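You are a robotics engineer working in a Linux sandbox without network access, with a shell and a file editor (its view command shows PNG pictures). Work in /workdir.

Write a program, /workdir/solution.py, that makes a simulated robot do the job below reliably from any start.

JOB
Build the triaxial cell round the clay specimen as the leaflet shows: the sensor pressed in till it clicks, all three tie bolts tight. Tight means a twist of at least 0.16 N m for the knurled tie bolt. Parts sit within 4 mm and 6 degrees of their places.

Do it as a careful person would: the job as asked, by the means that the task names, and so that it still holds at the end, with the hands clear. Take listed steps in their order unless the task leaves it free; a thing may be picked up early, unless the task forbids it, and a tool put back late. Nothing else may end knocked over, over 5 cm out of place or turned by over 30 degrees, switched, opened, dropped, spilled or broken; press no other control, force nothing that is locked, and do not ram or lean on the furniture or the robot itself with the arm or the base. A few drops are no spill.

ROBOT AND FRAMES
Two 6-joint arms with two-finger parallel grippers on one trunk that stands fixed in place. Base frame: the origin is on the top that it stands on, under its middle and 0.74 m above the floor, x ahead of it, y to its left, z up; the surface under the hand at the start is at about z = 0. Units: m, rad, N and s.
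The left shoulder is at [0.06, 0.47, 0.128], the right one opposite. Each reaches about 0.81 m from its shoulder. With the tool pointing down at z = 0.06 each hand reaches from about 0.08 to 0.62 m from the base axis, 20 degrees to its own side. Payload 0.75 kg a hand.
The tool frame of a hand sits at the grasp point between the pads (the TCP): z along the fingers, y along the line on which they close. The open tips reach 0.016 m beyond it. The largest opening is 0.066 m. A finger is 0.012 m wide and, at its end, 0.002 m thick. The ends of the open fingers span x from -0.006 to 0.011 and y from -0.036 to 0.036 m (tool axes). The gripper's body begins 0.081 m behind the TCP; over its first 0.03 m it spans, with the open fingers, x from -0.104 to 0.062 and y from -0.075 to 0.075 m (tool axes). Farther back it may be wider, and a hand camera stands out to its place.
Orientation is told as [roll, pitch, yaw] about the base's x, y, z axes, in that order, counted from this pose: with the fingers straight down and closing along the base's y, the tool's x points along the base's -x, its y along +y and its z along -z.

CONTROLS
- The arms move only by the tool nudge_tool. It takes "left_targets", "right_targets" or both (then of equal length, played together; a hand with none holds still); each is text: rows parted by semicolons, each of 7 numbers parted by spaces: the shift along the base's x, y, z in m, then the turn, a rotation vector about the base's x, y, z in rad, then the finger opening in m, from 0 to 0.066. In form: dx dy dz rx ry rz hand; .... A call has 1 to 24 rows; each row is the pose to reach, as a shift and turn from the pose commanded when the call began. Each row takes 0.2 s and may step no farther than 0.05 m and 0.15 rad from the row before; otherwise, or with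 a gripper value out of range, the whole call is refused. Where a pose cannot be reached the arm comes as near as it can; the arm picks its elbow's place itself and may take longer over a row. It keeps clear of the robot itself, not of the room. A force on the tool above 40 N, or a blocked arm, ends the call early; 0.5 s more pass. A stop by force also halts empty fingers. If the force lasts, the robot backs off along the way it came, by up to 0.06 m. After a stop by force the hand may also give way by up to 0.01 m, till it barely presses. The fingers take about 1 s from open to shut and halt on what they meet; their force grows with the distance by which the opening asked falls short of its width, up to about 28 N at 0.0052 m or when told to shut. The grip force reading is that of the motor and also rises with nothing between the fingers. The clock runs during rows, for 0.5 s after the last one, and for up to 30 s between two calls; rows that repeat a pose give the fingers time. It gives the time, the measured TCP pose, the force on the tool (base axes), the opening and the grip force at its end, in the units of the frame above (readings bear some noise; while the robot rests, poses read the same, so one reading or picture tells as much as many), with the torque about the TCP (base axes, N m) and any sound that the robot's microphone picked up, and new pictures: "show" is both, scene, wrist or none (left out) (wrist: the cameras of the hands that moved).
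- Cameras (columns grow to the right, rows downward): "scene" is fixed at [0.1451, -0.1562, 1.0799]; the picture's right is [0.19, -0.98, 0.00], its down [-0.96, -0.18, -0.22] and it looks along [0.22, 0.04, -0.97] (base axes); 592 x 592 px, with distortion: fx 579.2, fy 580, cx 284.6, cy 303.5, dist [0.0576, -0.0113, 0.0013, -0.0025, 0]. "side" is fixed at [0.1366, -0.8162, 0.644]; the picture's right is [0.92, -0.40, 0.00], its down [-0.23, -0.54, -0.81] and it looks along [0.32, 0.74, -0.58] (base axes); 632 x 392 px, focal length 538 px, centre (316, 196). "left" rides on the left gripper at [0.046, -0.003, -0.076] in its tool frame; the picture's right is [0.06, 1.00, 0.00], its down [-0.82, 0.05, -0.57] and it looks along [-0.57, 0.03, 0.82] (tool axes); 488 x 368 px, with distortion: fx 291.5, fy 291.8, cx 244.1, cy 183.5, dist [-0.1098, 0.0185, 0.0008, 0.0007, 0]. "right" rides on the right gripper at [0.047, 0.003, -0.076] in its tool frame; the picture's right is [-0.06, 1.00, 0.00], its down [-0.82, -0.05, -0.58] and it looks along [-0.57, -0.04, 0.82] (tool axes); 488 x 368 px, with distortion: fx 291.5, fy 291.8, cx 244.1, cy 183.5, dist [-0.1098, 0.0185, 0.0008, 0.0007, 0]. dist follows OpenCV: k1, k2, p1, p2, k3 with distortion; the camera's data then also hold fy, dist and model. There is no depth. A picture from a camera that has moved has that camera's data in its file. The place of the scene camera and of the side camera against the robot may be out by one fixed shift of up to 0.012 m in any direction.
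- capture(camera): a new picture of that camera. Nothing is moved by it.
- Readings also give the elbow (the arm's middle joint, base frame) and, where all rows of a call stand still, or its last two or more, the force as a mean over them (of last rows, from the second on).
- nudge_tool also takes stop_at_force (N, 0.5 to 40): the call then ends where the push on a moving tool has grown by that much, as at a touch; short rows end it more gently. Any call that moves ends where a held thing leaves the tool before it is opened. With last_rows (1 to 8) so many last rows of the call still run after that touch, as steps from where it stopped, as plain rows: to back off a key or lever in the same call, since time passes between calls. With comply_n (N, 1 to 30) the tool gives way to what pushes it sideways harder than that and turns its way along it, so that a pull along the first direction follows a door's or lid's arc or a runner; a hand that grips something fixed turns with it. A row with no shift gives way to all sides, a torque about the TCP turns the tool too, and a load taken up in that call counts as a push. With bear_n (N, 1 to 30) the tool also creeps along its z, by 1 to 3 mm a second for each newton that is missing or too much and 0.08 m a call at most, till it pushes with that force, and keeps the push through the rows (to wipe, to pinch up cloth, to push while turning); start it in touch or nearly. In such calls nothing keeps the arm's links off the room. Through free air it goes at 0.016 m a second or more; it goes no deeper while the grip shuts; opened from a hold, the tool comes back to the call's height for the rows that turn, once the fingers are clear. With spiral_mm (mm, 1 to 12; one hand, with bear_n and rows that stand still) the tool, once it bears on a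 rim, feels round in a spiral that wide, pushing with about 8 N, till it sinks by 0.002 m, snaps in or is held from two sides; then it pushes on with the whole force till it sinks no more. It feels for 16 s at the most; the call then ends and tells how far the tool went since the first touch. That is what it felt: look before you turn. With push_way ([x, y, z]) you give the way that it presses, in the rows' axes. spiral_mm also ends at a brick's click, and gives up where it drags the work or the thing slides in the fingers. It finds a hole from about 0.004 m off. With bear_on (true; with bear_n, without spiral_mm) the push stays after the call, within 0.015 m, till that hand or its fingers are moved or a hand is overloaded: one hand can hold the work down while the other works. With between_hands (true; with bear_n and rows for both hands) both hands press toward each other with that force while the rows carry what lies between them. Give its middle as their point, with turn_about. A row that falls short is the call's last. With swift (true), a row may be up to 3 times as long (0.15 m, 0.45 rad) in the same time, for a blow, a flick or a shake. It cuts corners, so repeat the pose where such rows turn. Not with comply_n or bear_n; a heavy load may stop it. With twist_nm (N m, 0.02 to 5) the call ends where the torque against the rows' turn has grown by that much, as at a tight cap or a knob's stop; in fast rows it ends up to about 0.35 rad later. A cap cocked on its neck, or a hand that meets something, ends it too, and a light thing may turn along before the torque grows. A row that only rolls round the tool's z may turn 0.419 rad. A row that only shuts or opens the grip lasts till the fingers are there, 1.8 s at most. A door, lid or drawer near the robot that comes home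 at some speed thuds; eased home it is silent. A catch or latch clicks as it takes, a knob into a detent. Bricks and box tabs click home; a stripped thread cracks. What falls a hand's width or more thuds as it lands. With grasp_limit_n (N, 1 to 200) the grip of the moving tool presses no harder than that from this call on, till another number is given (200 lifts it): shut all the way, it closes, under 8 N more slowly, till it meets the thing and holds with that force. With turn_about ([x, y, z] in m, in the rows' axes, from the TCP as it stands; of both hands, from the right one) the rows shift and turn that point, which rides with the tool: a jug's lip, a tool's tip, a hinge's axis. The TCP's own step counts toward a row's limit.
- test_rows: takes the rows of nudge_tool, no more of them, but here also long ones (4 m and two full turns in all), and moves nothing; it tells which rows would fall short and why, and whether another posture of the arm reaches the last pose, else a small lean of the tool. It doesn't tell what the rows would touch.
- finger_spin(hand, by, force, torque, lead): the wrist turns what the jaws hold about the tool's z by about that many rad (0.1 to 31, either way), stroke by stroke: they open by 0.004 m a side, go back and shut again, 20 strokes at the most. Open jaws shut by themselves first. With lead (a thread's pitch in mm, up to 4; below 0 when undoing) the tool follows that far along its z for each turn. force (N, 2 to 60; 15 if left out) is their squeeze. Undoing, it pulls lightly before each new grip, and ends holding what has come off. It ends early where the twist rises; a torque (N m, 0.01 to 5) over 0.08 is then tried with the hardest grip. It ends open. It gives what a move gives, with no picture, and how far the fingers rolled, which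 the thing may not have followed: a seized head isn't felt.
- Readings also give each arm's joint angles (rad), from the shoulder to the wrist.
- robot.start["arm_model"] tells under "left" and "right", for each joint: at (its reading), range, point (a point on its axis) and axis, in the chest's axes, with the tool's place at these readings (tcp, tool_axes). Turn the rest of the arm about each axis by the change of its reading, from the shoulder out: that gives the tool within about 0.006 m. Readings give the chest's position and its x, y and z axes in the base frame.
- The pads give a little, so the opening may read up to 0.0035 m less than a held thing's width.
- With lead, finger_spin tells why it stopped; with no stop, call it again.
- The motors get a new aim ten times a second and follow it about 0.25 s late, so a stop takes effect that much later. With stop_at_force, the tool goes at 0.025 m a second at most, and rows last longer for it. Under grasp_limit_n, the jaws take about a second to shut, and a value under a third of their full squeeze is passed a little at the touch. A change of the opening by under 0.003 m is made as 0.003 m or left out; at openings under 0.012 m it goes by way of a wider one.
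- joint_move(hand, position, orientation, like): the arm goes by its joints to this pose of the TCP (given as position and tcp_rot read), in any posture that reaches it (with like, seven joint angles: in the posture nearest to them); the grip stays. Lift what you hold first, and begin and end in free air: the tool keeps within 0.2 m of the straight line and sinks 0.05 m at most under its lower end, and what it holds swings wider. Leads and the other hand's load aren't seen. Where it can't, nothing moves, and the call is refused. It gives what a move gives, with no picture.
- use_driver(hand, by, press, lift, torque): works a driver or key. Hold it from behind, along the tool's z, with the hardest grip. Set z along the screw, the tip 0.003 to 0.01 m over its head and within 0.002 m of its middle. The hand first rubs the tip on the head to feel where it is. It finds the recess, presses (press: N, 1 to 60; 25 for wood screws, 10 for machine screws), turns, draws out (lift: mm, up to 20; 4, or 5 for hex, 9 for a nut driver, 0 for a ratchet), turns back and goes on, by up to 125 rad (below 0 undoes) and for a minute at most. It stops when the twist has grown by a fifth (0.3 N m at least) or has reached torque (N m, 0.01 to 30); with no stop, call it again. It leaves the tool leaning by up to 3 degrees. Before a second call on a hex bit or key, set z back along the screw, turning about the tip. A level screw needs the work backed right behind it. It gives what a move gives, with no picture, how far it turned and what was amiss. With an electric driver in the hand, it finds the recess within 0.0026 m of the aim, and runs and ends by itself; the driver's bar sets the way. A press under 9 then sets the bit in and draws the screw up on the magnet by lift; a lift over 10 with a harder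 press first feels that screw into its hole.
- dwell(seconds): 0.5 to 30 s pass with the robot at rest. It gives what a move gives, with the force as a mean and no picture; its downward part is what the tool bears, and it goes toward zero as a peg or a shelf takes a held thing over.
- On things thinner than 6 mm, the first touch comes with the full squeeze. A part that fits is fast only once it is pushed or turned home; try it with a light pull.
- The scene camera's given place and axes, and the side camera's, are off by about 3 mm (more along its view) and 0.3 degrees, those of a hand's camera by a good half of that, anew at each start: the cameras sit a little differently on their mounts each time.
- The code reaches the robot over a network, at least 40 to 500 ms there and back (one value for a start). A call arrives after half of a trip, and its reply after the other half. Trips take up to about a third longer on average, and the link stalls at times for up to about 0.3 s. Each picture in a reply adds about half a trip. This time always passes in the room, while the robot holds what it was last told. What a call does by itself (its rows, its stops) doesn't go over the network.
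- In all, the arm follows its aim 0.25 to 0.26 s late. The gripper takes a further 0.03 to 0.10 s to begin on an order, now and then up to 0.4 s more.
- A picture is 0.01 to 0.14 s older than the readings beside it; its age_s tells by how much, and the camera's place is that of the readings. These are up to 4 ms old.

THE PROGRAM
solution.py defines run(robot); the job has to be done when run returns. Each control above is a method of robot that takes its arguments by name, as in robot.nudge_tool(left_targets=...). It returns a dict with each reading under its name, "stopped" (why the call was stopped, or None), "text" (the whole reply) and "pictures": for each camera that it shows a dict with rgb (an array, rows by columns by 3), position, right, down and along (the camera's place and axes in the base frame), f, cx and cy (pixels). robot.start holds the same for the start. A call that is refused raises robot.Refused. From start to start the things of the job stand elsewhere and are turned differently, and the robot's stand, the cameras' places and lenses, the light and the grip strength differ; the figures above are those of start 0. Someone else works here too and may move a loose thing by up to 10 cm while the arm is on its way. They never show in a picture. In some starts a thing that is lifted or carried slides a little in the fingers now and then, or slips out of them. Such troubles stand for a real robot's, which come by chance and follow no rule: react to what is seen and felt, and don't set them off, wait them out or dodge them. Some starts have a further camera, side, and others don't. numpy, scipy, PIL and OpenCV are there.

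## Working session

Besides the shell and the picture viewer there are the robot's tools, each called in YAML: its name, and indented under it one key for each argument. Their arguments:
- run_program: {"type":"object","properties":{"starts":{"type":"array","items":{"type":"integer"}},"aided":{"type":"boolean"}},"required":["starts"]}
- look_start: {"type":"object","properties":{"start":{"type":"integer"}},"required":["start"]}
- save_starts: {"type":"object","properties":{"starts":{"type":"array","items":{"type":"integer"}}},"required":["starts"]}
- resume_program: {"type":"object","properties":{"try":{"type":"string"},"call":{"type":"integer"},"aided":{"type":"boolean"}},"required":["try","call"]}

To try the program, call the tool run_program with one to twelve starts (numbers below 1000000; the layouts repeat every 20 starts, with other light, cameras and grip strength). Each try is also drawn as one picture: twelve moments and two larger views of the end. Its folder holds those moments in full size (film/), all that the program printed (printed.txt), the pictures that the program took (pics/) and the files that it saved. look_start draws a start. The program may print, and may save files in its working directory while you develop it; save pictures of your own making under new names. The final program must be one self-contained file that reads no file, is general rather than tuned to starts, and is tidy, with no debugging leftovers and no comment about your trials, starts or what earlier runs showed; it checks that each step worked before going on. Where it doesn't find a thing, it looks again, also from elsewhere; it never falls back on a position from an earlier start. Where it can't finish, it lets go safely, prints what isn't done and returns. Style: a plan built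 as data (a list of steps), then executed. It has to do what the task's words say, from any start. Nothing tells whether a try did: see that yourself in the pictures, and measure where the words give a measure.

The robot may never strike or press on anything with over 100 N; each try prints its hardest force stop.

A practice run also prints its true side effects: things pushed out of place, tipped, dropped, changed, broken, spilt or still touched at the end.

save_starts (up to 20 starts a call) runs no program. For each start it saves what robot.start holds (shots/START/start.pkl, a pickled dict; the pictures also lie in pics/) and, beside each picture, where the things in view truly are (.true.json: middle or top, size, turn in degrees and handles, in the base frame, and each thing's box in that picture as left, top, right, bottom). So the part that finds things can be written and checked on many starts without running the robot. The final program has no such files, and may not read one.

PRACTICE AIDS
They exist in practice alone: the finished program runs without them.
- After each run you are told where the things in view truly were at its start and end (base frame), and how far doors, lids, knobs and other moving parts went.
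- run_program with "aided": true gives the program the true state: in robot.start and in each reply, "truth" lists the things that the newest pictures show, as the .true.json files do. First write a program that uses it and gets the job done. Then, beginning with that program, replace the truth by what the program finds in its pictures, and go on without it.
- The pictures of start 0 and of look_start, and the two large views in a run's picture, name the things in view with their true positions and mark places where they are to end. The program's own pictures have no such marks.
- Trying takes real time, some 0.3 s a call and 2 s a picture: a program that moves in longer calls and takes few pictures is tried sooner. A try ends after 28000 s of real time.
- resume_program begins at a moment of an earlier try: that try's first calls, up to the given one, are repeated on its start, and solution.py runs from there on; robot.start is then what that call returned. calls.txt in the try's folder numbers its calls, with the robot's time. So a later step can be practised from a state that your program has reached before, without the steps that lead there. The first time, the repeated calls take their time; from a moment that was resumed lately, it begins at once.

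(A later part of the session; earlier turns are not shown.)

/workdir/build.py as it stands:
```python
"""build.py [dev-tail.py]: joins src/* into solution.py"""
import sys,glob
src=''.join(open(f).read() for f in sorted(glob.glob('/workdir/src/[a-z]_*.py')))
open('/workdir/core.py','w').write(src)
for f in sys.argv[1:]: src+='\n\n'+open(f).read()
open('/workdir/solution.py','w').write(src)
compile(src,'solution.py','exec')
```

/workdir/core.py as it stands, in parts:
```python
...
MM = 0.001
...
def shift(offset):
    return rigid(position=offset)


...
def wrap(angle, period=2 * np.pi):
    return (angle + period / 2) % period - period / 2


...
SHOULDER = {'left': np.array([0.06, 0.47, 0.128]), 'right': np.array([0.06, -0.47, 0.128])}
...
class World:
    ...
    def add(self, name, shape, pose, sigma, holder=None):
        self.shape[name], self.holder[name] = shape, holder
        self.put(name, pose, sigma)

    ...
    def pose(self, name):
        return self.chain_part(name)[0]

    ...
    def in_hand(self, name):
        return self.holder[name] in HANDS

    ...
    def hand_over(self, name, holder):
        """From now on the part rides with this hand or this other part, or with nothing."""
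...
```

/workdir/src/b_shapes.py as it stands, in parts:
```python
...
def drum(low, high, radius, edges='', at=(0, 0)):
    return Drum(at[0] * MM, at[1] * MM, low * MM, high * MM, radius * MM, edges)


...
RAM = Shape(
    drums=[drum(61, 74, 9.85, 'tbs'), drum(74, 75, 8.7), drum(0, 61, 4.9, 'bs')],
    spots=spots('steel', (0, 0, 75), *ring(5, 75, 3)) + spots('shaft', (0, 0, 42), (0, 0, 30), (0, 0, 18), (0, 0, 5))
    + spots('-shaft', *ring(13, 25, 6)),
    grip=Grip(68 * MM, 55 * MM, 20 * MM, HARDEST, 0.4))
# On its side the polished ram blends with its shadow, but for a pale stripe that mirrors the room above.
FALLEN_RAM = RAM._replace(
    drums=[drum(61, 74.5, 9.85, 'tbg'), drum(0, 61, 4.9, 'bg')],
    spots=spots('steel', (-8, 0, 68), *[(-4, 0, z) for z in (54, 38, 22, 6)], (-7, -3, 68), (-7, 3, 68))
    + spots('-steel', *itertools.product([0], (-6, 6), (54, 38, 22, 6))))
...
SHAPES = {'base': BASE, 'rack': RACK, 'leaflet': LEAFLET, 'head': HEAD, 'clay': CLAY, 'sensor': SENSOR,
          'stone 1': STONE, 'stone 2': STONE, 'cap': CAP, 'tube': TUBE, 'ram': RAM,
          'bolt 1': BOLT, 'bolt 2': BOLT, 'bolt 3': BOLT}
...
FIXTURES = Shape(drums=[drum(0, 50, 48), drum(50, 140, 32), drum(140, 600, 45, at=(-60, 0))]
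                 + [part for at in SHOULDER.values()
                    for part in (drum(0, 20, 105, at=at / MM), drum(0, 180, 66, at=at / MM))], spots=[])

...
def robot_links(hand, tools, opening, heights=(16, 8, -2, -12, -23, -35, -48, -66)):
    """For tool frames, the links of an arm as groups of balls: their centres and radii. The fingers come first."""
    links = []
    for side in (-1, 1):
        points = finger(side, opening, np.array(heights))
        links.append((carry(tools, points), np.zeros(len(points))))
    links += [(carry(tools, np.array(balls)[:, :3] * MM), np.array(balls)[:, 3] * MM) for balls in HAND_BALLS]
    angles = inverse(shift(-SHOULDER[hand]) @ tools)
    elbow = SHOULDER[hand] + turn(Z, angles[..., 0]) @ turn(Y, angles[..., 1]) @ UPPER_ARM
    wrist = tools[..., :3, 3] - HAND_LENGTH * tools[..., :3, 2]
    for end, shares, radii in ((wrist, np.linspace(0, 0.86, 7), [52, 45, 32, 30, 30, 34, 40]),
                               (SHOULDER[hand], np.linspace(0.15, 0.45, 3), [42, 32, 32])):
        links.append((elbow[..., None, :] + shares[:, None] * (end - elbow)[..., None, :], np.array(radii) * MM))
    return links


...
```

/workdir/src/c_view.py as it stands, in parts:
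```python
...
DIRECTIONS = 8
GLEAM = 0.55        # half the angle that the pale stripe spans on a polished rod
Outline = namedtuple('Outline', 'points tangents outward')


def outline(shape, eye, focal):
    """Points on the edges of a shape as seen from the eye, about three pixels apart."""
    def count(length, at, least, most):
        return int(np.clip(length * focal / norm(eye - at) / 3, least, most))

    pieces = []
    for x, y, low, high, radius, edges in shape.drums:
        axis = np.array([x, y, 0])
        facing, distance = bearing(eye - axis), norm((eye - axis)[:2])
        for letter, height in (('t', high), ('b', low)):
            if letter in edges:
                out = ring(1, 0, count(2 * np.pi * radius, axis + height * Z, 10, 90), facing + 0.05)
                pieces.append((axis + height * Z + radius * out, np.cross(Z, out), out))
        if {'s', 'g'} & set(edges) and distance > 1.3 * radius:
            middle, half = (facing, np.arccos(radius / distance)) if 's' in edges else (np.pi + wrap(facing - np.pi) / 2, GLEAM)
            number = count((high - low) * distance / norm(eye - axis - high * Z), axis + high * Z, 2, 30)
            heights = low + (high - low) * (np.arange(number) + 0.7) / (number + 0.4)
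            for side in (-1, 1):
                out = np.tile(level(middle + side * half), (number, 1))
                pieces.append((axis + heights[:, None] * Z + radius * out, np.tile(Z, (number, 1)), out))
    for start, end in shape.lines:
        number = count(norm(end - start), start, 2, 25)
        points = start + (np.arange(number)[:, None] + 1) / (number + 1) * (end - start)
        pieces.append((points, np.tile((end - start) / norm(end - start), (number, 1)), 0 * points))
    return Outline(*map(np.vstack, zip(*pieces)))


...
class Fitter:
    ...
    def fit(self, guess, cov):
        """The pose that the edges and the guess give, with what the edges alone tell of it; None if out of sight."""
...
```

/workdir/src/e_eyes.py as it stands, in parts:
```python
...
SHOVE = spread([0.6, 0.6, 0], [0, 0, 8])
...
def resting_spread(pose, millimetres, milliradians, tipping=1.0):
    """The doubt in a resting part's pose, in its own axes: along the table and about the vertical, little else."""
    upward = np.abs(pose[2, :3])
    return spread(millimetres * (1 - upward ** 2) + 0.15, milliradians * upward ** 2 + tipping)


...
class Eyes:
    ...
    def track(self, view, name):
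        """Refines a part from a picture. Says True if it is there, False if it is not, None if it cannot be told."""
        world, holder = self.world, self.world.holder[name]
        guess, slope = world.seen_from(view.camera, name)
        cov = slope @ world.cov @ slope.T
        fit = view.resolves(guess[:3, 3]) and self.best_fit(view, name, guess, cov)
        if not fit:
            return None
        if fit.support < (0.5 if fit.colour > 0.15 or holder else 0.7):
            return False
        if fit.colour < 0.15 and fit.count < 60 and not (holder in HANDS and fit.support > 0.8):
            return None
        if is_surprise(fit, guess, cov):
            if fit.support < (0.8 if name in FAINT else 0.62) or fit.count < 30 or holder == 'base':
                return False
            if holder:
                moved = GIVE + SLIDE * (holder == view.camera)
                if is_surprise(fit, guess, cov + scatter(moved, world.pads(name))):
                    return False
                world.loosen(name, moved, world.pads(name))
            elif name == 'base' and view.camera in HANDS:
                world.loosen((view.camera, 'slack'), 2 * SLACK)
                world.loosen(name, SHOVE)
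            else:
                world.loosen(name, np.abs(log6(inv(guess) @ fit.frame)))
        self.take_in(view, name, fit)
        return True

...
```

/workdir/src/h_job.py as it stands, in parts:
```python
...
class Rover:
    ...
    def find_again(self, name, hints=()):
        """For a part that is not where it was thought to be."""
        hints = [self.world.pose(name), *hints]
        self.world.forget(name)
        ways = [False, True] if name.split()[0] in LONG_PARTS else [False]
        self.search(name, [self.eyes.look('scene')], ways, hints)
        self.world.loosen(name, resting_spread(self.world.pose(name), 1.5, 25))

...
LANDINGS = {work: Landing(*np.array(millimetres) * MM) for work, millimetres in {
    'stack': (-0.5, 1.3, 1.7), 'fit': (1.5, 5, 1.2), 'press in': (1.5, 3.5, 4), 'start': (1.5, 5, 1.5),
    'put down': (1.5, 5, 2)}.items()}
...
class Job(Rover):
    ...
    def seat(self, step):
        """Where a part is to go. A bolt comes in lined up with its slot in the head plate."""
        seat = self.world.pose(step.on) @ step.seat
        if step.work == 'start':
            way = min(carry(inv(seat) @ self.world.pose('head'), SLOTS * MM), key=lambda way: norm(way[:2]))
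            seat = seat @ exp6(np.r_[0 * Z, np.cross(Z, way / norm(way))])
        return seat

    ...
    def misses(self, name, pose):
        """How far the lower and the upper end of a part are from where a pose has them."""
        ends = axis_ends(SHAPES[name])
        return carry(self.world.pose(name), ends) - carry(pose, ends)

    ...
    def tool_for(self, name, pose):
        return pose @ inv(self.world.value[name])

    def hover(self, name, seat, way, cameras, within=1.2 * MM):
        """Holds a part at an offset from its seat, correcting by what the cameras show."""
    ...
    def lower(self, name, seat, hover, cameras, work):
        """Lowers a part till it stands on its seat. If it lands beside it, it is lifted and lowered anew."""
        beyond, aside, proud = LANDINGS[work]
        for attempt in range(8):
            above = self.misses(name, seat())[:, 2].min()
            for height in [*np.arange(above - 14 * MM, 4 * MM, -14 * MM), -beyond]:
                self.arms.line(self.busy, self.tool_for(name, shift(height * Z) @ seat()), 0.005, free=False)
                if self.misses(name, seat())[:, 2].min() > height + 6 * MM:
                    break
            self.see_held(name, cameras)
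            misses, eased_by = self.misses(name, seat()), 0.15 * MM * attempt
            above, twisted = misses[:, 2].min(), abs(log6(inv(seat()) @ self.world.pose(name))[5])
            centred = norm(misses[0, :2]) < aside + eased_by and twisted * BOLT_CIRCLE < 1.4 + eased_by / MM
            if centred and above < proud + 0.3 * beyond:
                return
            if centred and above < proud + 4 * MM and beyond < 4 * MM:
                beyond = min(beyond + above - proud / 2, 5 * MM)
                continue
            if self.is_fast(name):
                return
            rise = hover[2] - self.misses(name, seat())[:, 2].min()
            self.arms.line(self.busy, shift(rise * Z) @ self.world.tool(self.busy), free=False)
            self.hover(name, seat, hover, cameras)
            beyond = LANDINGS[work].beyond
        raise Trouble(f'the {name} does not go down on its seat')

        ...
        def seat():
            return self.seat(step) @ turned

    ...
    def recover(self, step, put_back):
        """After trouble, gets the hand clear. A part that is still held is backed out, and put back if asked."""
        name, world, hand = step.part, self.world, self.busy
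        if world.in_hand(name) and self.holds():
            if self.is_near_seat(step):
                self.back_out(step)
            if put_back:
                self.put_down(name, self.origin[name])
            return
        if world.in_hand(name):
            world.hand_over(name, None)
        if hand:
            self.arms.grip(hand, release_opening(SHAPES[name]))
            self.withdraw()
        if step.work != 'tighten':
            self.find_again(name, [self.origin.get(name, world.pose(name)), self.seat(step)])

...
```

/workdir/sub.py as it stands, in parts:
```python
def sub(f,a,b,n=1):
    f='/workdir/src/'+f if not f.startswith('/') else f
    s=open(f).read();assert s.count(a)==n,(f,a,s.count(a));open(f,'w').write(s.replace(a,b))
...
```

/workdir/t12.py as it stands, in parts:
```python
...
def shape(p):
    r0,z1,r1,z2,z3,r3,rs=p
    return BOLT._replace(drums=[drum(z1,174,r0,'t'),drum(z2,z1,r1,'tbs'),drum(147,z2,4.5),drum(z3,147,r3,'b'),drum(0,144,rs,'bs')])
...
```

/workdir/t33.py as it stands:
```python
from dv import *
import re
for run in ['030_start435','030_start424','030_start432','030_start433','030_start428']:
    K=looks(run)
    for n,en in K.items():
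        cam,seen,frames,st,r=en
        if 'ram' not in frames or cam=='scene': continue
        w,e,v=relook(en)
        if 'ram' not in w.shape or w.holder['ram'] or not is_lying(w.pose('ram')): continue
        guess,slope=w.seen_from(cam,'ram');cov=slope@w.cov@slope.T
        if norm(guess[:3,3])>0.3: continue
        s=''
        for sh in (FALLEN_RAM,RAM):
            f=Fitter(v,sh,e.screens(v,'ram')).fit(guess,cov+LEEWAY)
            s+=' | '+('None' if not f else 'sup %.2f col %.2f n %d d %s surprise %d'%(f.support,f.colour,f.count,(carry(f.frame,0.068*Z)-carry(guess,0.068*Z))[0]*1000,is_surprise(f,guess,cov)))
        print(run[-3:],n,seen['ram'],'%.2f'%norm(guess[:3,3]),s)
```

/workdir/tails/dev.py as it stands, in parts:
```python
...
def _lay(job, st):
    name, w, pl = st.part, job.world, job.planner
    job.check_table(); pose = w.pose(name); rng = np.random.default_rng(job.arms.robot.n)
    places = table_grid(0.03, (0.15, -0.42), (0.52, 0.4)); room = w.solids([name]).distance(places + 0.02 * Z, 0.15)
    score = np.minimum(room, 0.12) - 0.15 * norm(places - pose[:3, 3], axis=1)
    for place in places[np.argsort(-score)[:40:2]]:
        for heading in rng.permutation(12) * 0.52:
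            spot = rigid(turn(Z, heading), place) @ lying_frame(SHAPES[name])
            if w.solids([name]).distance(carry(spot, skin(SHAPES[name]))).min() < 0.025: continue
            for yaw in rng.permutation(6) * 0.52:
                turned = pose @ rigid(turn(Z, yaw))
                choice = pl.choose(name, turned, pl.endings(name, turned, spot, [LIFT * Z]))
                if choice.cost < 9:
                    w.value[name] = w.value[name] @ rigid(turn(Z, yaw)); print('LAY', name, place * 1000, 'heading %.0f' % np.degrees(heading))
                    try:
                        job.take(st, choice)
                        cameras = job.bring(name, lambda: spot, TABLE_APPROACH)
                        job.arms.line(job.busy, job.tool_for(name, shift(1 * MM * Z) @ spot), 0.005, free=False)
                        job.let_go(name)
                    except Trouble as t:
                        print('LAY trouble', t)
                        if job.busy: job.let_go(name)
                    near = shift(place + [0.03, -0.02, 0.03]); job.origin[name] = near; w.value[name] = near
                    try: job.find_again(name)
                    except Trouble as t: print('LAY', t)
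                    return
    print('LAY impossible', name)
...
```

View /workdir/v/a.png

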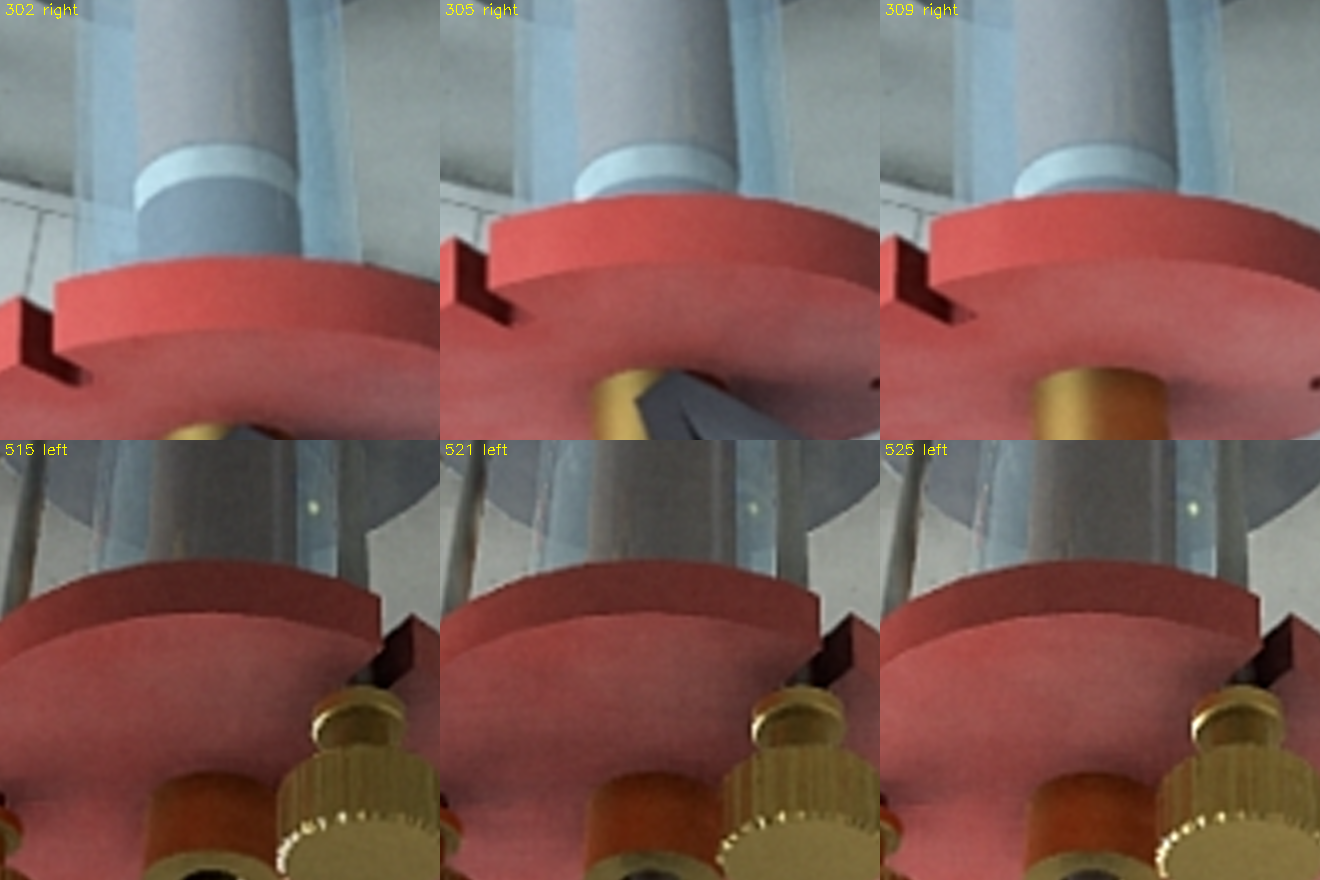

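```bash
cd /workdir; cp -r src old/src_030; cat > ed10.py <<'E'
from sub import sub
sub('src/b_shapes.py', '''                 + [part for at in SHOULDER.values()
                    for part in (drum(0, 20, 105, at=at / MM), drum(0, 180, 66, at=at / MM))], spots=[])''',
'''                 + [part for at in SHOULDER.values()
                    for part in (drum(0, 150, 105, at=at / MM), drum(150, 185, 80, at=at / MM))], spots=[])''')
sub('src/b_shapes.py', "np.linspace(0.15, 0.45, 3), [42, 32, 32]", "np.linspace(0.13, 0.37, 3), [42, 32, 32]")
sub('src/b_shapes.py', "# On its side the polished ram blends with its shadow, but for a pale stripe that mirrors the room above.",
    "# From afar the polished ram on its side blends with its shadow, but for a pale stripe that mirrors the room above.")
sub('src/c_view.py', '''            middle, half = (facing, np.arccos(radius / distance)) if 's' in edges else (np.pi + wrap(facing - np.pi) / 2, GLEAM)
''', '''            middle, half = facing, np.arccos(radius / distance)
            if 'g' in edges and norm(eye) > CLOSE_UP:
                middle, half = np.pi + wrap(facing - np.pi) / 2, GLEAM
''')
sub('src/c_view.py', "GLEAM = 0.55        # half the angle that the pale stripe spans on a polished rod\n",
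 "GLEAM = 0.55        # half the angle that the pale stripe spans on a polished rod\nCLOSE_UP = 0.25     # from nearer than this, the rod's own sides show\n")
sub('src/e_eyes.py', '''        if fit.support < (0.5 if fit.colour > 0.15 or holder else 0.7):
''', '''        if fit.support < (0.4 if world.shape[name] is FALLEN_RAM else 0.5 if fit.colour > 0.15 or holder else 0.7):
''')
sub('src/h_job.py', "resting_spread(self.world.pose(name), 1.5, 25))", "resting_spread(self.world.pose(name), 2.5, 40))")
sub('src/h_job.py', '''        if world.in_hand(name):
            world.hand_over(name, None)
''', '''        if world.in_hand(name):
            world.add(name, SHAPES[name], shift(world.pose(name)[:3, 3] * (X + Y)), SHOVE)
''')
sub('src/h_job.py', '''If it lands beside it, it is lifted and lowered anew."""
        beyond, aside, proud = LANDINGS[work]
''', '''If it lands beside it, it is lifted and aimed against that miss."""
        (beyond, aside, proud), aim = LANDINGS[work], np.zeros(3)
''')
sub('src/h_job.py', "self.tool_for(name, shift(height * Z) @ seat()), 0.005, free=False)", "self.tool_for(name, shift(aim + height * Z) @ seat()), 0.005, free=False)")
sub('src/h_job.py', '''            self.hover(name, seat, hover, cameras)
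''', '''            aim -= np.clip(misses[0] * (X + Y), -3 * MM, 3 * MM) / (attempt + 2.5)
            self.hover(name, seat, aim + hover, cameras)
''')
sub('tails/dev.py', "near = shift(place + [0.03, -0.02, 0.03])", "near = shift(place + [0.03, -0.02, 0.0])")
E
python3 ed10.py && python3 build.py && python3 t33.py | cut -c1-100; cat sim.py | head -80
```

```text
"""offline kinematic run of the whole plan: sim.py layouts..."""
from dv import *
import sys,types
def fake(i,verbose=False):
    st=pickle.load(open(f'shots/{i}/start.pkl','rb'));job=Job(types.SimpleNamespace(start=st));w,arms=job.world,job.arms
    TP=true_poses(truth(i));job.miss=[n for n in SHAPES if n not in TP];job.out=[];job.rows=0;job.lowest=9
    for n,M in TP.items(): w.add(n,SHAPES[n],M,spread(.01,.01))
    def drive(hand,readings,free=True):
        job.rows+=len(readings)+7;job.lowest=min(job.lowest,readings[:,2].min()-STRETCHED)
        if arms.jaws[hand]: w.opening[hand]=arms.jaws[hand]
        if job.step.work=='start' and job.pull: job.pull=False;return
        w.angles[hand]=readings[-1]
    arms.drive=drive;job.pull=False
    c=arms.circle
    def circle(hand,axis,grasp,angle,*a,**k):
        if angle<0 and job.turned[job.step.part]==0: job.out.append('arc%.1f'%-angle)
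        r=c(hand,axis,grasp,angle,*a,**k);job.pull=angle<0 and job.step.work=='start'
        if angle<0 and job.step.work=='tighten':
            v=w.value[job.step.part].copy();v[2,3]=max(v[2,3]+angle*THREAD_LEAD,job.step.seat[2,3]);w.value[job.step.part]=v;job.rows+=25
        return r
    arms.circle=circle
    def grip(hand,opening,**k):
        arms.jaws[hand]=opening;w.opening[hand]=opening or job.width
    arms.grip=grip
    def push(hand,f,p): arms.heard='snap'
    arms.push=push
    job.eyes.look=lambda cam:types.SimpleNamespace(seen={n:True for n in SHAPES})
    r=job.reach_for
    def reach(name,choice):
        job.out.append('%s%.1f/o%.0f/t%.0f'%(choice.hand[0].upper(),choice.cost,(choice.opening)*1000,np.degrees(to_polar(choice.hand,w.pose(name)@choice.grasp)[4])));r(name,choice)
    job.reach_for=reach
    l=job.lend_eye
    def lend(*a):
        r=l(*a)
        if len(r)<2: job.out.append('NOEYE')
        return r
    job.lend_eye=lend
    rt=job.planner.route
    def route(hand,goal,margin=WAY_MARGIN):
        if margin<WAY_MARGIN: job.out.append('NARROW')
        return rt(hand,goal,margin)
    job.planner.route=route
    return job
if __name__=='__main__':
  for i in map(int,sys.argv[1:]):
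    job=fake(i);t=time.time();job.step=plan()[0]
    for h in HANDS: job.park(h)
    for s in plan()[:int(os.environ.get('N',99))]:
        job.step=s;job.out.append('|'+s.part[:2])
        if s.part in job.miss:
            job.world.add(s.part,SHAPES[s.part],(job.world.value['head'] if s.on=='head' else np.eye(4))@s.seat,spread(.01,.01),'base');job.out.append('?');continue
        try: job.works[s.work](s)
        except Trouble as e:
            job.out.append('TROUBLE '+str(e));break
    else:
        for h in HANDS: job.park(h)
    print(i,'cpu%.0f rows%.0fs bend%.2f'%(time.time()-t,job.rows*.2,job.lowest),' '.join(job.out),flush=True)Traceback (most recent call last):
  File "/workdir/ed10.py", line 2, in <module>
    sub('src/b_shapes.py', '''                 + [part for at in SHOULDER.values()
    ~~~^^^^^^^^^^^^^^^^^^^^^^^^^^^^^^^^^^^^^^^^^^^^^^^^^^^^^^^^^^^^^^^^^^^^^^^^^^^
                        for part in (drum(0, 20, 105, at=at / MM), drum(0, 180, 66, at=at / MM))], spots=[])''',
                        ^^^^^^^^^^^^^^^^^^^^^^^^^^^^^^^^^^^^^^^^^^^^^^^^^^^^^^^^^^^^^^^^^^^^^^^^^^^^^^^^^^^^^^^^
    '''                 + [part for at in SHOULDER.values()
    ^^^^^^^^^^^^^^^^^^^^^^^^^^^^^^^^^^^^^^^^^^^^^^^^^^^^^^^
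                        for part in (drum(0, 150, 105, at=at / MM), drum(150, 185, 80, at=at / MM))], spots=[])''')
                        ^^^^^^^^^^^^^^^^^^^^^^^^^^^^^^^^^^^^^^^^^^^^^^^^^^^^^^^^^^^^^^^^^^^^^^^^^^^^^^^^^^^^^^^^^^^
  File "/workdir/sub.py", line 3, in sub
    s=open(f).read();assert s.count(a)==n,(f,a,s.count(a));open(f,'w').write(s.replace(a,b))
      ~~~~^^^
FileNotFoundError: [Errno 2] No such file or directory: '/workdir/src/src/b_shapes.py'
```

```bash
cd /workdir; cat sub.py; sed -i "s#sub('src/#sub('#; s#sub('tails/#sub('../tails/#" ed10.py; python3 ed10.py && python3 build.py && python3 t33.py | cut -c1-100; nproc
```

```text
def sub(f,a,b,n=1):
    f='/workdir/src/'+f if not f.startswith('/') else f
    s=open(f).read();assert s.count(a)==n,(f,a,s.count(a));open(f,'w').write(s.replace(a,b))
def cut(f,a,b,new):
    """replace from a up to (not including) b"""
    f='/workdir/src/'+f if not f.startswith('/') else f
    s=open(f).read();assert s.count(a)==1,(f,a,s.count(a));i=s.index(a);j=s.index(b,i) if b else len(s);open(f,'w').write(s[:i]+new+s[j:])
435 462 False 0.22  | sup 0.58 col 0.67 n 106 d [ 0.3 -1.7 -1.5] surprise 0 | sup 0.55 col 0.39 n 10
435 475 True 0.20  | sup 0.62 col 0.88 n 105 d [ 0.1 -1.  -0.6] surprise 0 | sup 0.68 col 0.14 n 95 
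435 477 True 0.15  | sup 0.54 col 0.85 n 142 d [-0.7 -0.6  0.4] surprise 0 | sup 0.63 col 0.15 n 122
435 479 False 0.13  | sup 0.53 col 0.83 n 161 d [-0.9 -0.9  1.8] surprise 0 | sup 0.64 col 0.13 n 13
435 488 True 0.22  | sup 0.62 col 0.66 n 106 d [ 0.1 -2.1 -1.1] surprise 0 | sup 0.61 col 0.38 n 106
435 490 False 0.18  | sup 0.50 col 0.56 n 133 d [ 1.1 -0.5 -0.1] surprise 0 | sup 0.47 col 0.33 n 13
435 503 True 0.20  | sup 0.58 col 0.86 n 105 d [-1.  -0.8 -1. ] surprise 0 | sup 0.62 col 0.15 n 95 
435 505 False 0.15  | sup 0.53 col 0.84 n 142 d [-0.6 -0.8  1. ] surprise 0 | sup 0.65 col 0.16 n 12
435 515 True 0.18  | sup 0.43 col 0.88 n 102 d [-1.6 -2.4  2.3] surprise 0 | sup 0.57 col 0.22 n 92 
435 517 False 0.13  | sup 0.42 col 0.87 n 114 d [-2.8 -0.5  1.1] surprise 0 | sup 0.44 col 0.33 n 11
435 530 True 0.21  | sup 0.59 col 0.89 n 130 d [1.4 0.3 0.5] surprise 0 | sup 0.61 col 0.22 n 124 d 
435 532 False 0.17  | sup 0.60 col 0.78 n 159 d [1.6 0.1 0.8] surprise 0 | sup 0.58 col 0.27 n 159 d
424 473 True 0.20  | sup 0.75 col 0.82 n 111 d [ 2.2 -0.9  0.5] surprise 0 | sup 0.84 col 0.69 n 102
424 475 False 0.15  | sup 0.70 col 0.80 n 146 d [ 0.2 -0.7  1.8] surprise 0 | sup 0.86 col 0.72 n 12
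424 484 True 0.22  | sup 0.82 col 0.63 n 102 d [-1.9  1.   0.7] surprise 0 | sup 0.81 col 0.75 n 102
424 486 False 0.18  | sup 0.79 col 0.66 n 126 d [-0.5  0.6  0.5] surprise 0 | sup 0.79 col 0.79 n 12
424 495 True 0.17  | sup 0.87 col 0.82 n 109 d [ 1.7 -0.7  0.9] surprise 0 | sup 0.81 col 0.56 n 106
424 497 True 0.12  | sup 0.73 col 0.72 n 129 d [ 0.1 -0.3  1.2] surprise 0 | sup 0.75 col 0.58 n 130
424 499 True 0.10  | sup 0.78 col 0.69 n 146 d [-0.2  0.2 -2.1] surprise 0 | sup 0.77 col 0.61 n 146
432 514 True 0.19  | sup 0.44 col 0.49 n 104 d [ 0.9 -1.5  2.2] surprise 0 | sup 0.47 col 0.68 n 93 
432 527 False 0.22  | sup 0.90 col 0.79 n 109 d [-4.7  0.7  0.2] surprise 1 | sup 0.90 col 0.54 n 11
432 540 True 0.21  | sup 0.55 col 0.63 n 132 d [-0.3 -1.3 -0.1] surprise 0 | sup 0.54 col 0.63 n 123
432 542 False 0.17  | sup 0.43 col 0.67 n 158 d [ 2.6  0.5 -0.7] surprise 0 | sup 0.71 col 0.39 n 15
432 551 True 0.18  | sup 0.73 col 0.61 n 104 d [3.1 0.2 1.6] surprise 0 | sup 0.70 col 0.75 n 106 d 
432 553 True 0.13  | sup 0.72 col 0.65 n 124 d [-0.2 -0.1  0.5] surprise 0 | sup 0.68 col 0.49 n 125
432 556 True 0.11  | sup 0.82 col 0.64 n 142 d [-0.3 -0.  -0. ] surprise 0 | sup 0.85 col 0.39 n 142
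433 556 True 0.21  | sup 0.52 col 0.56 n 126 d [ 0.4 -2.3 -2.2] surprise 1 | sup 0.65 col 0.58 n 124
433 558 False 0.17  | sup 0.53 col 0.50 n 154 d [-0.7 -0.3  0. ] surprise 0 | sup 0.70 col 0.60 n 14
433 568 True 0.22  | sup 0.62 col 0.54 n 113 d [-0.  -1.8 -1.9] surprise 0 | sup 0.56 col 0.58 n 113
433 570 True 0.18  | sup 0.77 col 0.39 n 141 d [ 0.1 -0.2  0.8] surprise 0 | sup 0.74 col 0.62 n 139
433 575 True 0.16  | sup 0.76 col 0.37 n 155 d [-0.1  0.1  0.1] surprise 1 | sup 0.74 col 0.58 n 155
428 635 True 0.18  | sup 0.65 col 0.92 n 105 d [-1.9 -0.9  1.7] surprise 0 | sup 0.71 col 0.46 n 94 
428 637 True 0.13  | sup 0.82 col 0.88 n 113 d [ 0.7 -0.4  2. ] surprise 0 | sup 0.71 col 0.52 n 115
428 639 True 0.11  | sup 0.80 col 0.80 n 157 d [-0.6  0.1  1.1] surprise 0 | sup 0.78 col 0.51 n 156
2
```

```bash
cd /workdir; python3 - <<'E'
from sub import sub
sub('b_shapes.py', "drums=[drum(61, 74.5, 9.85, 'tbg'), drum(0, 61, 4.9, 'bg')],", "drums=[part._replace(edges=part.edges.replace('s', 'g')) for part in RAM.drums],")
E
python3 build.py; cat t29.py; timeout 500 python3 t29.py 2>&1 | tail -30
```

```text
from dv import *
np.set_printoptions(precision=2)
K=looks('028_start409');T=pickle.load(open('v/T409.pkl','rb'))
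for g in (0.45,0.52,0.6):
  core.GLEAM=g
  out=[]
  for n in (964,966,970,973,978,980,982,995,998,1014,1030,1032,1061,968,993):
    w,e,v=relook(K[n]);w.forget('ram');eye=w.camera(v.camera);doubt=resting_spread(T,3,50)+spread(3*eye[2,3],3)
    f=Fitter(v,FALLEN_RAM,e.screens(v,'ram')).fit(inv(eye)@T,np.diag(doubt**2));out.append('%.2f/%.2f'%(f.support,f.colour))
  print(g,*out)
  for ns in ((962,),(962,964),(962,964,966),(976,978),(976,978,980,982),(1001,1003),(1001,1003,1005),(1064,1066)):
    w,e,v=relook(K[ns[-1]]);w.forget('ram');views=[]
    for n in ns:
        v=relook(K[n])[2];views.append(v)
    ok=e.find('ram',views,[False,True],[shift([.519,-.29,0.03])])
    if ok: P=w.pose('ram');print('  ',ns,(carry(P,np.array([[0,0,.068]]))-carry(T,np.array([[0,0,.068]])))[0]*1000,'ang %.2f'%gap(P,T)[1],[round(float(e.evidence(v,'ram',P)[0]),2) for v in e.recall(views)])
    else: print('  ',ns,'none')
0.45 0.83/0.95 0.81/0.94 0.84/0.92 0.62/0.85 0.78/0.97 0.83/0.93 0.80/0.96 0.74/0.96 0.75/0.67 0.41/0.79 0.76/0.79 0.74/0.93 0.68/0.32 0.96/0.96 0.84/0.92
   (962,) [-3.85 -0.49 -0.22] ang 0.03 [0.04]
   (962, 964) [-16.7  -61.28  -0.93] ang 3.12 [0.43, 0.15]
   (962, 964, 966) [ 2.69 -0.37  0.04] ang 0.02 [0.07, 0.36, 0.34]
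   (976, 978) [-5.11  1.3   0.03] ang 0.12 [0.1, 0.32]
   (976, 978, 980, 982) [ 3.71  0.37 -0.08] ang 0.09 [0.13, 0.18, 0.05, 0.04]
   (1001, 1003) [ 1.85  2.78 -0.01] ang 0.04 [0.07, 0.33]
   (1001, 1003, 1005) [ 1.05  2.58 -0.06] ang 0.03 [0.11, 0.34, 0.29]
   (1064, 1066) [0.74 2.83 0.16] ang 0.09 [0.1, 0.35]
0.52 0.83/0.95 0.81/0.94 0.85/0.94 0.62/0.85 0.78/0.97 0.80/0.93 0.80/0.96 0.74/0.96 0.75/0.67 0.41/0.79 0.76/0.79 0.74/0.93 0.68/0.32 0.96/0.96 0.83/0.92
   (962,) none
   (962, 964) [-17.06 -61.17  -0.92] ang 3.10 [0.46, 0.1]
   (962, 964, 966) [-17.   -61.24  -0.94] ang 3.10 [0.03, 0.09, 0.06]
   (976, 978) [-5.33  1.27  0.02] ang 0.13 [0.1, 0.32]
   (976, 978, 980, 982) [ 2.46  0.36 -0.08] ang 0.02 [0.46, 0.32, 0.31, 0.33]
   (1001, 1003) [1.74 2.72 0.  ] ang 0.04 [0.37, 0.33]
   (1001, 1003, 1005) [ 1.1   2.57 -0.07] ang 0.03 [0.4, 0.33, 0.31]
   (1064, 1066) [0.43 2.11 0.09] ang 0.10 [0.14, 0.33]
0.6 0.81/0.95 0.78/0.94 0.84/0.94 0.62/0.85 0.79/0.97 0.79/0.93 0.77/0.96 0.74/0.96 0.75/0.67 0.41/0.79 0.76/0.79 0.74/0.93 0.68/0.32 0.96/0.96 0.83/0.92
   (962,) none
   (962, 964) [-16.66 -59.04   0.16] ang 3.10 [0.46, 0.11]
   (962, 964, 966) [-16.9  -59.07   0.23] ang 3.09 [0.46, 0.07, -0.26]
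   (976, 978) [ 3.38 -0.39 -0.06] ang 0.01 [0.03, 0.32]
   (976, 978, 980, 982) [ 2.38  0.15 -0.13] ang 0.02 [0.44, 0.35, 0.29, 0.3]
   (1001, 1003) [ 2.18  2.71 -0.04] ang 0.04 [0.4, 0.33]
   (1001, 1003, 1005) [1.14 2.25 0.11] ang 0.04 [0.37, 0.38, 0.29]
   (1064, 1066) [-0.34  2.12 -0.04] ang 0.01 [0.08, 0.32]
```

```bash
cd /workdir; (timeout 560 python3 sim.py 0 1 2 3 4 5 6 7 8 9 > /tmp/s1.txt 2>&1 & timeout 560 python3 sim.py 10 11 12 13 14 15 16 17 18 19 > /tmp/s2.txt 2>&1; wait); cat /tmp/s1.txt /tmp/s2.txt | cut -c1-520
```

```text
0 cpu32 rows1833s bend0.38 |se R1.7/o45/t-30 |st R1.4/o57/t7 |cl L2.0/o57/t45 |st R1.3/o57/t15 |ca L3.8/o57/t45 |tu R1.5/o66/t38 |he L2.8/o50/t52 |bo R1.3/o49/t15 arc2.5 |bo R2.4/o49/t30 arc1.4 |bo R1.8/o49/t23 arc2.5 |bo R1.9/o41/t7 arc3.5 |bo R3.4/o41/t30 arc1.6 |bo R2.4/o41/t30 arc2.7 |ra R1.0/o42/t22
1 cpu52 rows2027s bend0.44 |se R0.2/o45/t7 R1.7/o45/t-31 |st L2.2/o57/t38 |cl R0.6/o57/t22 |st L1.6/o57/t22 |ca R1.8/o57/t22 |tu R1.4/o66/t38 |he L1.1/o50/t30 |bo R3.0/o49/t30 arc1.5 |bo R2.1/o49/t30 arc1.9 |bo R1.3/o49/t15 arc2.5 |bo R3.6/o41/t38 arc2.1 |bo L2.8/o41/t37 arc2.1 |bo R2.1/o41/t15 arc2.8 |ra R1.7/o42/t38
2 cpu36 rows1991s bend0.46 |se R1.7/o45/t-37 |st R1.2/o57/t7 |cl R0.3/o57/t15 |st R1.3/o57/t15 |ca R1.8/o57/t30 |tu L2.3/o66/t52 |he L1.8/o50/t45 |bo R3.1/o49/t38 arc1.4 |bo R2.1/o49/t30 arc1.9 |bo R1.5/o49/t22 arc2.3 |bo R4.3/o41/t38 arc1.9 |bo R2.9/o41/t30 arc2.1 |bo R2.3/o41/t22 arc2.5 |ra R1.2/o42/t30
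3 cpu56 rows1774s bend0.44 |se R1.8/o45/t7 R1.7/o45/t38 |st R1.1/o57/t7 |cl L1.1/o57/t37 |st L2.4/o57/t38 |ca R1.7/o57/t22 |tu L2.3/o66/t53 |he L1.8/o50/t45 |bo R2.1/o49/t23 arc2.4 |bo R1.5/o49/t22 arc2.3 |bo R0.9/o49/t7 arc2.5 |bo R2.9/o41/t38 arc2.6 |bo R2.3/o41/t22 arc2.5 |bo R1.3/o41/t-8 arc5.7 |ra R0.8/o42/t15
4 cpu44 rows1460s bend0.45 |se R2.0/o45/t-22 |st R1.6/o57/t15 |cl L0.9/o57/t30 |st R1.4/o57/t-0 |ca R2.0/o57/t-22 |tu R1.0/o66/t22 |he L1.7/o50/t37 |bo R1.8/o49/t15 arc1.7 |bo R1.3/o49/t15 arc2.5 |bo R0.8/o49/t7 arc2.5 |bo R2.7/o41/t15 arc2.6 |bo R1.9/o41/t7 arc3.6 |bo R1.3/o41/t-8 arc5.8 |ra R1.0/o42/t22
5 cpu54 rows1827s bend0.43 |se R3.7/o32/t15 L1.9/o45/t38 |st L1.4/o57/t15 |cl L0.5/o57/t22 |st R1.6/o57/t22 |ca L2.2/o57/t-30 |tu L1.5/o66/t37 |he L1.1/o50/t30 |bo R2.3/o49/t22 arc2.2 |bo R1.7/o49/t22 arc2.1 |bo R0.9/o49/t15 arc2.5 |bo R3.0/o41/t30 arc2.2 |bo R2.5/o41/t30 arc2.3 |bo R1.3/o41/t-15 arc5.7 |ra R0.8/o42/t23
6 cpu40 rows2405s bend0.44 |se R0.3/o45/t-8 R1.8/o45/t38 |st R1.6/o57/t23 |cl L0.8/o57/t30 |st L1.9/o57/t30 |ca L2.0/o57/t30 |tu R1.7/o66/t38 |he L1.4/o50/t38 |bo R3.7/o49/t52 arc1.4 |bo R2.4/o49/t30 arc1.5 |bo R3.6/o49/t45 arc1.4 |bo L3.8/o41/t45 arc1.8 |bo R3.3/o41/t37 arc1.8 |bo R4.2/o41/t45 arc1.6 |ra R1.8/o42/t45
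7 cpu39 rows1868s bend0.47 |se L2.0/o45/t37 |st L1.3/o57/t15 |cl L0.4/o57/t15 |st R1.5/o57/t15 |ca L2.3/o57/t-38 |tu L1.2/o66/t30 |he L0.9/o50/t22 |bo R2.2/o49/t30 arc2.2 |bo R2.2/o49/t30 arc1.9 |bo R1.2/o49/t8 arc2.5 |bo R2.8/o41/t38 arc2.5 |bo R2.9/o41/t38 arc2.1 |bo R1.5/o41/t-8 arc5.8 |ra R0.9/o42/t22
8 cpu42 rows1444s bend0.45 |se R2.9/o45/t-15 |st L1.2/o57/t15 |cl L0.4/o57/t15 |st L1.4/o57/t15 |ca L2.0/o57/t-22 |tu L1.2/o66/t30 |he L0.8/o50/t23 |bo R0.8/o49/t8 arc2.5 |bo R1.5/o49/t15 arc2.1 |bo R1.0/o49/t15 arc2.5 |bo R1.4/o41/t-0 arc4.2 |bo R2.3/o41/t7 arc2.6 |bo R1.4/o41/t-15 arc5.1 |ra R0.7/o42/t15
9 cpu42 rows1690s bend0.43 |se R1.9/o45/t-22 |st R1.3/o57/t15 |cl L1.0/o57/t30 |st R1.3/o57/t8 |ca R1.2/o57/t8 |tu L2.2/o66/t45 |he L1.8/o50/t37 |bo R2.3/o49/t30 arc2.5 |bo R1.6/o49/t22 arc2.4 |bo R0.9/o49/t7 arc2.5 |bo R2.9/o41/t30 arc2.5 |bo R2.3/o41/t22 arc2.4 |bo R1.3/o41/t-8 arc5.8 |ra R0.8/o42/t22
10 cpu49 rows1483s bend0.45 |se R1.9/o45/t-22 |st R1.3/o57/t15 |cl L0.9/o57/t30 |st L2.1/o57/t30 |ca R1.7/o57/t7 |tu R0.9/o66/t22 |he L1.6/o50/t37 |bo R1.9/o49/t15 arc1.7 |bo R1.3/o49/t15 arc2.5 |bo R0.9/o49/t7 arc2.5 |bo R2.7/o41/t15 arc2.6 |bo R1.9/o41/t7 arc3.6 |bo R1.3/o41/t-8 arc5.8 |ra R0.7/o42/t15
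11 cpu56 rows1373s bend0.46 |se R0.1/o45/t-0 R1.8/o45/t38 |st R1.1/o57/t7 |cl R1.4/o57/t37 |st L1.8/o57/t30 |ca L1.9/o57/t30 |tu L1.7/o66/t38 |he L1.4/o50/t30 |bo R1.4/o49/t7 arc2.5 |bo R1.1/o49/t15 arc2.5 |bo R0.8/o49/t7 arc2.5 |bo R1.6/o41/t-7 arc5.8 |bo R1.7/o41/t7 arc3.7 |bo R1.3/o41/t-7 arc5.8 |ra R1.0/o42/t22
12 cpu42 rows1506s bend0.44 |se R2.7/o45/t-15 |st R1.3/o57/t15 |cl R0.3/o57/t15 |st L1.8/o57/t30 |ca R1.1/o57/t7 |tu L1.7/o66/t37 |he L1.3/o50/t30 |bo R1.9/o49/t15 arc1.7 |bo R1.3/o49/t15 arc2.5 |bo R0.9/o49/t7 arc2.5 |bo R2.7/o41/t22 arc2.7 |bo R2.0/o41/t7 arc3.2 |bo R1.3/o41/t-8 arc5.7 |ra R0.7/o42/t15
13 cpu65 rows1838s bend0.46 |se R0.8/o45/t-22 L1.8/o45/t-31 |st R1.0/o57/t7 |cl R0.1/o57/t7 |st R1.6/o57/t-7 |ca L1.5/o57/t15 |tu R1.1/o66/t30 |he L0.9/o50/t22 |bo R2.0/o49/t23 arc2.5 |bo R1.6/o49/t22 arc2.2 |bo R0.9/o49/t-7 arc2.5 |bo R2.7/o41/t38 arc2.9 |bo R2.4/o41/t30 arc2.5 |bo R1.3/o41/t-8 arc5.7 |ra R0.7/o42/t15
14 cpu61 rows1400s bend0.44 |se R3.4/o45/t30 |st R1.4/o57/t15 |cl L0.3/o57/t15 |st R1.3/o57/t7 |ca L1.1/o57/t8 |tu L0.7/o66/t15 |he L0.5/o50/t15 |bo R1.2/o49/t15 arc2.5 |bo R0.9/o49/t7 arc2.5 |bo R1.9/o49/t23 NARROW arc1.9 |bo R1.6/o41/t-8 arc5.1 |bo R1.5/o41/t7 arc4.0 |bo L1.3/o41/t-15 arc5.7 |ra R0.7/o42/t15
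15 cpu41 rows1506s bend0.43 |se R1.8/o45/t-30 |st R1.1/o57/t7 |cl L0.2/o57/t7 |st L1.2/o57/t7 |ca L1.2/o57/t7 |tu R0.8/o66/t22 |he L0.7/o50/t15 |bo R2.0/o49/t22 arc2.5 |bo R1.6/o49/t22 arc2.4 |bo R1.0/o49/t7 arc2.5 |bo L2.4/o41/t23 arc2.6 |bo L1.4/o41/t-15 arc5.8 |bo R1.3/o41/t-8 arc5.7 |ra R0.9/o42/t22
16 cpu37 rows1666s bend0.47 |se R1.9/o45/t37 |st R1.4/o57/t-15 |cl R0.8/o57/t30 |st L2.0/o57/t30 |ca L2.1/o57/t30 |tu R0.9/o66/t22 |he L1.5/o50/t37 |bo R2.1/o49/t22 arc2.5 |bo R1.5/o49/t22 arc2.5 |bo R0.9/o49/t7 arc2.5 |bo R2.8/o41/t30 arc2.6 |bo R2.2/o41/t15 arc2.6 |bo R1.3/o41/t-15 arc5.8 |ra R0.9/o42/t22
17 cpu47 rows1588s bend0.44 |se R3.5/o45/t-45 |st R1.8/o57/t30 |cl R0.1/o57/t7 |st R1.4/o57/t15 |ca R1.5/o57/t-0 |tu L2.3/o66/t52 |he L1.8/o50/t45 |bo R1.0/o49/t15 arc2.5 |bo R1.9/o49/t22 arc1.7 |bo R1.2/o49/t15 arc2.5 |bo R1.5/o41/t7 arc4.0 |bo R2.8/o41/t30 arc1.9 |bo R1.6/o41/t-7 arc5.2 |ra R0.7/o42/t15
18 cpu52 rows1324s bend0.64 |se R2.5/o45/t-30 |st R1.5/o57/t-0 |cl R0.1/o57/t7 |st L1.8/o57/t-22 |ca L1.4/o57/t15 |tu L1.1/o66/t30 |he L1.1/o50/t-22 |bo R0.9/o49/t7 arc2.5 |bo R1.0/o49/t-8 arc2.5 |bo R0.8/o49/t8 arc2.5 |bo R1.3/o41/t-0 arc5.7 |bo R1.3/o41/t-15 arc5.6 |bo R1.4/o41/t-7 arc4.7 |ra R0.5/o42/t7
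19 cpu43 rows2135s bend0.46 |se R3.1/o46/t-8 R1.8/o45/t38 |st L1.8/o57/t30 |cl L1.0/o57/t30 |st L2.2/o57/t38 |ca R2.0/o57/t30 |tu R2.1/o66/t45 |he L1.6/o50/t37 |bo R3.4/o49/t37 arc1.5 |bo R2.6/o49/t37 arc1.8 |bo R1.7/o49/t22 arc2.0 |bo R4.2/o41/t38 arc1.7 |bo R3.4/o41/t38 arc1.8 |bo R2.6/o41/t22 arc2.1 |ra R1.4/o42/t30
```

```bash
cd /workdir; python3 - <<'E'
from sub import sub
sub('b_shapes.py', "drums=[part._replace(edges=part.edges.replace('s', 'g')) for part in RAM.drums],", "drums=[drum(61, 74.5, 9.85, 'tbg'), drum(0, 61, 4.9, 'bg')],")
E
python3 build.py; timeout 500 python3 t29.py 2>&1 | tail -30
```

```text
0.45 0.84/0.96 0.85/0.94 0.81/0.92 0.61/0.85 0.79/0.97 0.86/0.93 0.83/0.96 0.75/0.96 0.75/0.67 0.41/0.79 0.76/0.79 0.74/0.93 0.72/0.33 0.96/0.96 0.86/0.92
   (962,) [-4.64 26.7   1.93] ang 0.04 [-0.13]
   (962, 964) [ 3.14 -1.03 -0.06] ang 0.02 [0.41, 0.37]
   (962, 964, 966) [ 2.19 -3.29  1.1 ] ang 0.02 [-0.12, 0.35, 0.39]
   (976, 978) [-4.79  0.85  0.02] ang 0.12 [0.14, 0.33]
   (976, 978, 980, 982) [3.42 0.17 0.07] ang 0.10 [0.22, 0.05, 0.1, 0.08]
   (1001, 1003) [2.54 1.17 0.03] ang 0.09 [0.05, 0.26]
   (1001, 1003, 1005) [2.02 1.24 0.02] ang 0.09 [0.07, 0.07, 0.07]
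   (1064, 1066) [0.6  2.36 0.14] ang 0.10 [0.16, -0.02]
0.52 0.83/0.95 0.86/0.94 0.82/0.94 0.61/0.85 0.81/0.97 0.85/0.93 0.81/0.96 0.75/0.96 0.75/0.67 0.41/0.79 0.76/0.79 0.74/0.93 0.72/0.33 0.96/0.96 0.85/0.92
   (962,) [-3.18 25.96  1.92] ang 0.04 [-0.11]
   (962, 964) [-17.05 -61.12  -0.92] ang 3.10 [0.46, 0.05]
   (962, 964, 966) [ 3.   -0.48 -0.24] ang 0.02 [0.38, 0.36, 0.41]
   (976, 978) [ 4.68 -0.05  0.13] ang 0.09 [0.16, 0.04]
   (976, 978, 980, 982) [3.43 0.08 0.06] ang 0.10 [0.2, 0.06, 0.15, 0.08]
   (1001, 1003) [1.64 2.29 0.14] ang 0.04 [0.12, 0.3]
   (1001, 1003, 1005) [0.72 1.47 0.01] ang 0.03 [0.36, 0.3, 0.31]
   (1064, 1066) [-0.2   1.93  0.08] ang 0.07 [0.15, 0.35]
0.6 0.83/0.95 0.86/0.94 0.84/0.93 0.61/0.85 0.79/0.97 0.80/0.93 0.78/0.96 0.74/0.96 0.75/0.67 0.41/0.79 0.76/0.79 0.74/0.93 0.72/0.33 0.96/0.96 0.80/0.92
   (962,) [-4.89 26.76  1.93] ang 0.07 [-0.12]
   (962, 964) [-17.18 -60.61  -0.72] ang 3.09 [0.46, 0.04]
   (962, 964, 966) [-4.76  0.77 -0.21] ang 0.06 [-0.07, 0.36, 0.37]
   (976, 978) [ 3.24 -0.72  0.03] ang 0.01 [0.47, 0.33]
   (976, 978, 980, 982) [ 2.17 -0.26 -0.01] ang 0.02 [0.49, 0.33, 0.35, 0.3]
   (1001, 1003) [ 1.64  1.68 -0.14] ang 0.04 [0.36, 0.29]
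   (1001, 1003, 1005) [1.15 1.34 0.02] ang 0.02 [0.05, 0.38, 0.34]
   (1064, 1066) [0.6  2.06 0.12] ang 0.11 [0.16, -0.05]
```

```bash
cd /workdir; python3 - <<'E'
from sub import sub
sub('b_shapes.py', "drums=[drum(61, 74.5, 9.85, 'tbg'), drum(0, 61, 4.9, 'bg')],", "drums=[part._replace(edges=part.edges.replace('s', 'g')) for part in RAM.drums],")
E
./mk "dict(cap=4500)"
```

```text
(no output)
```

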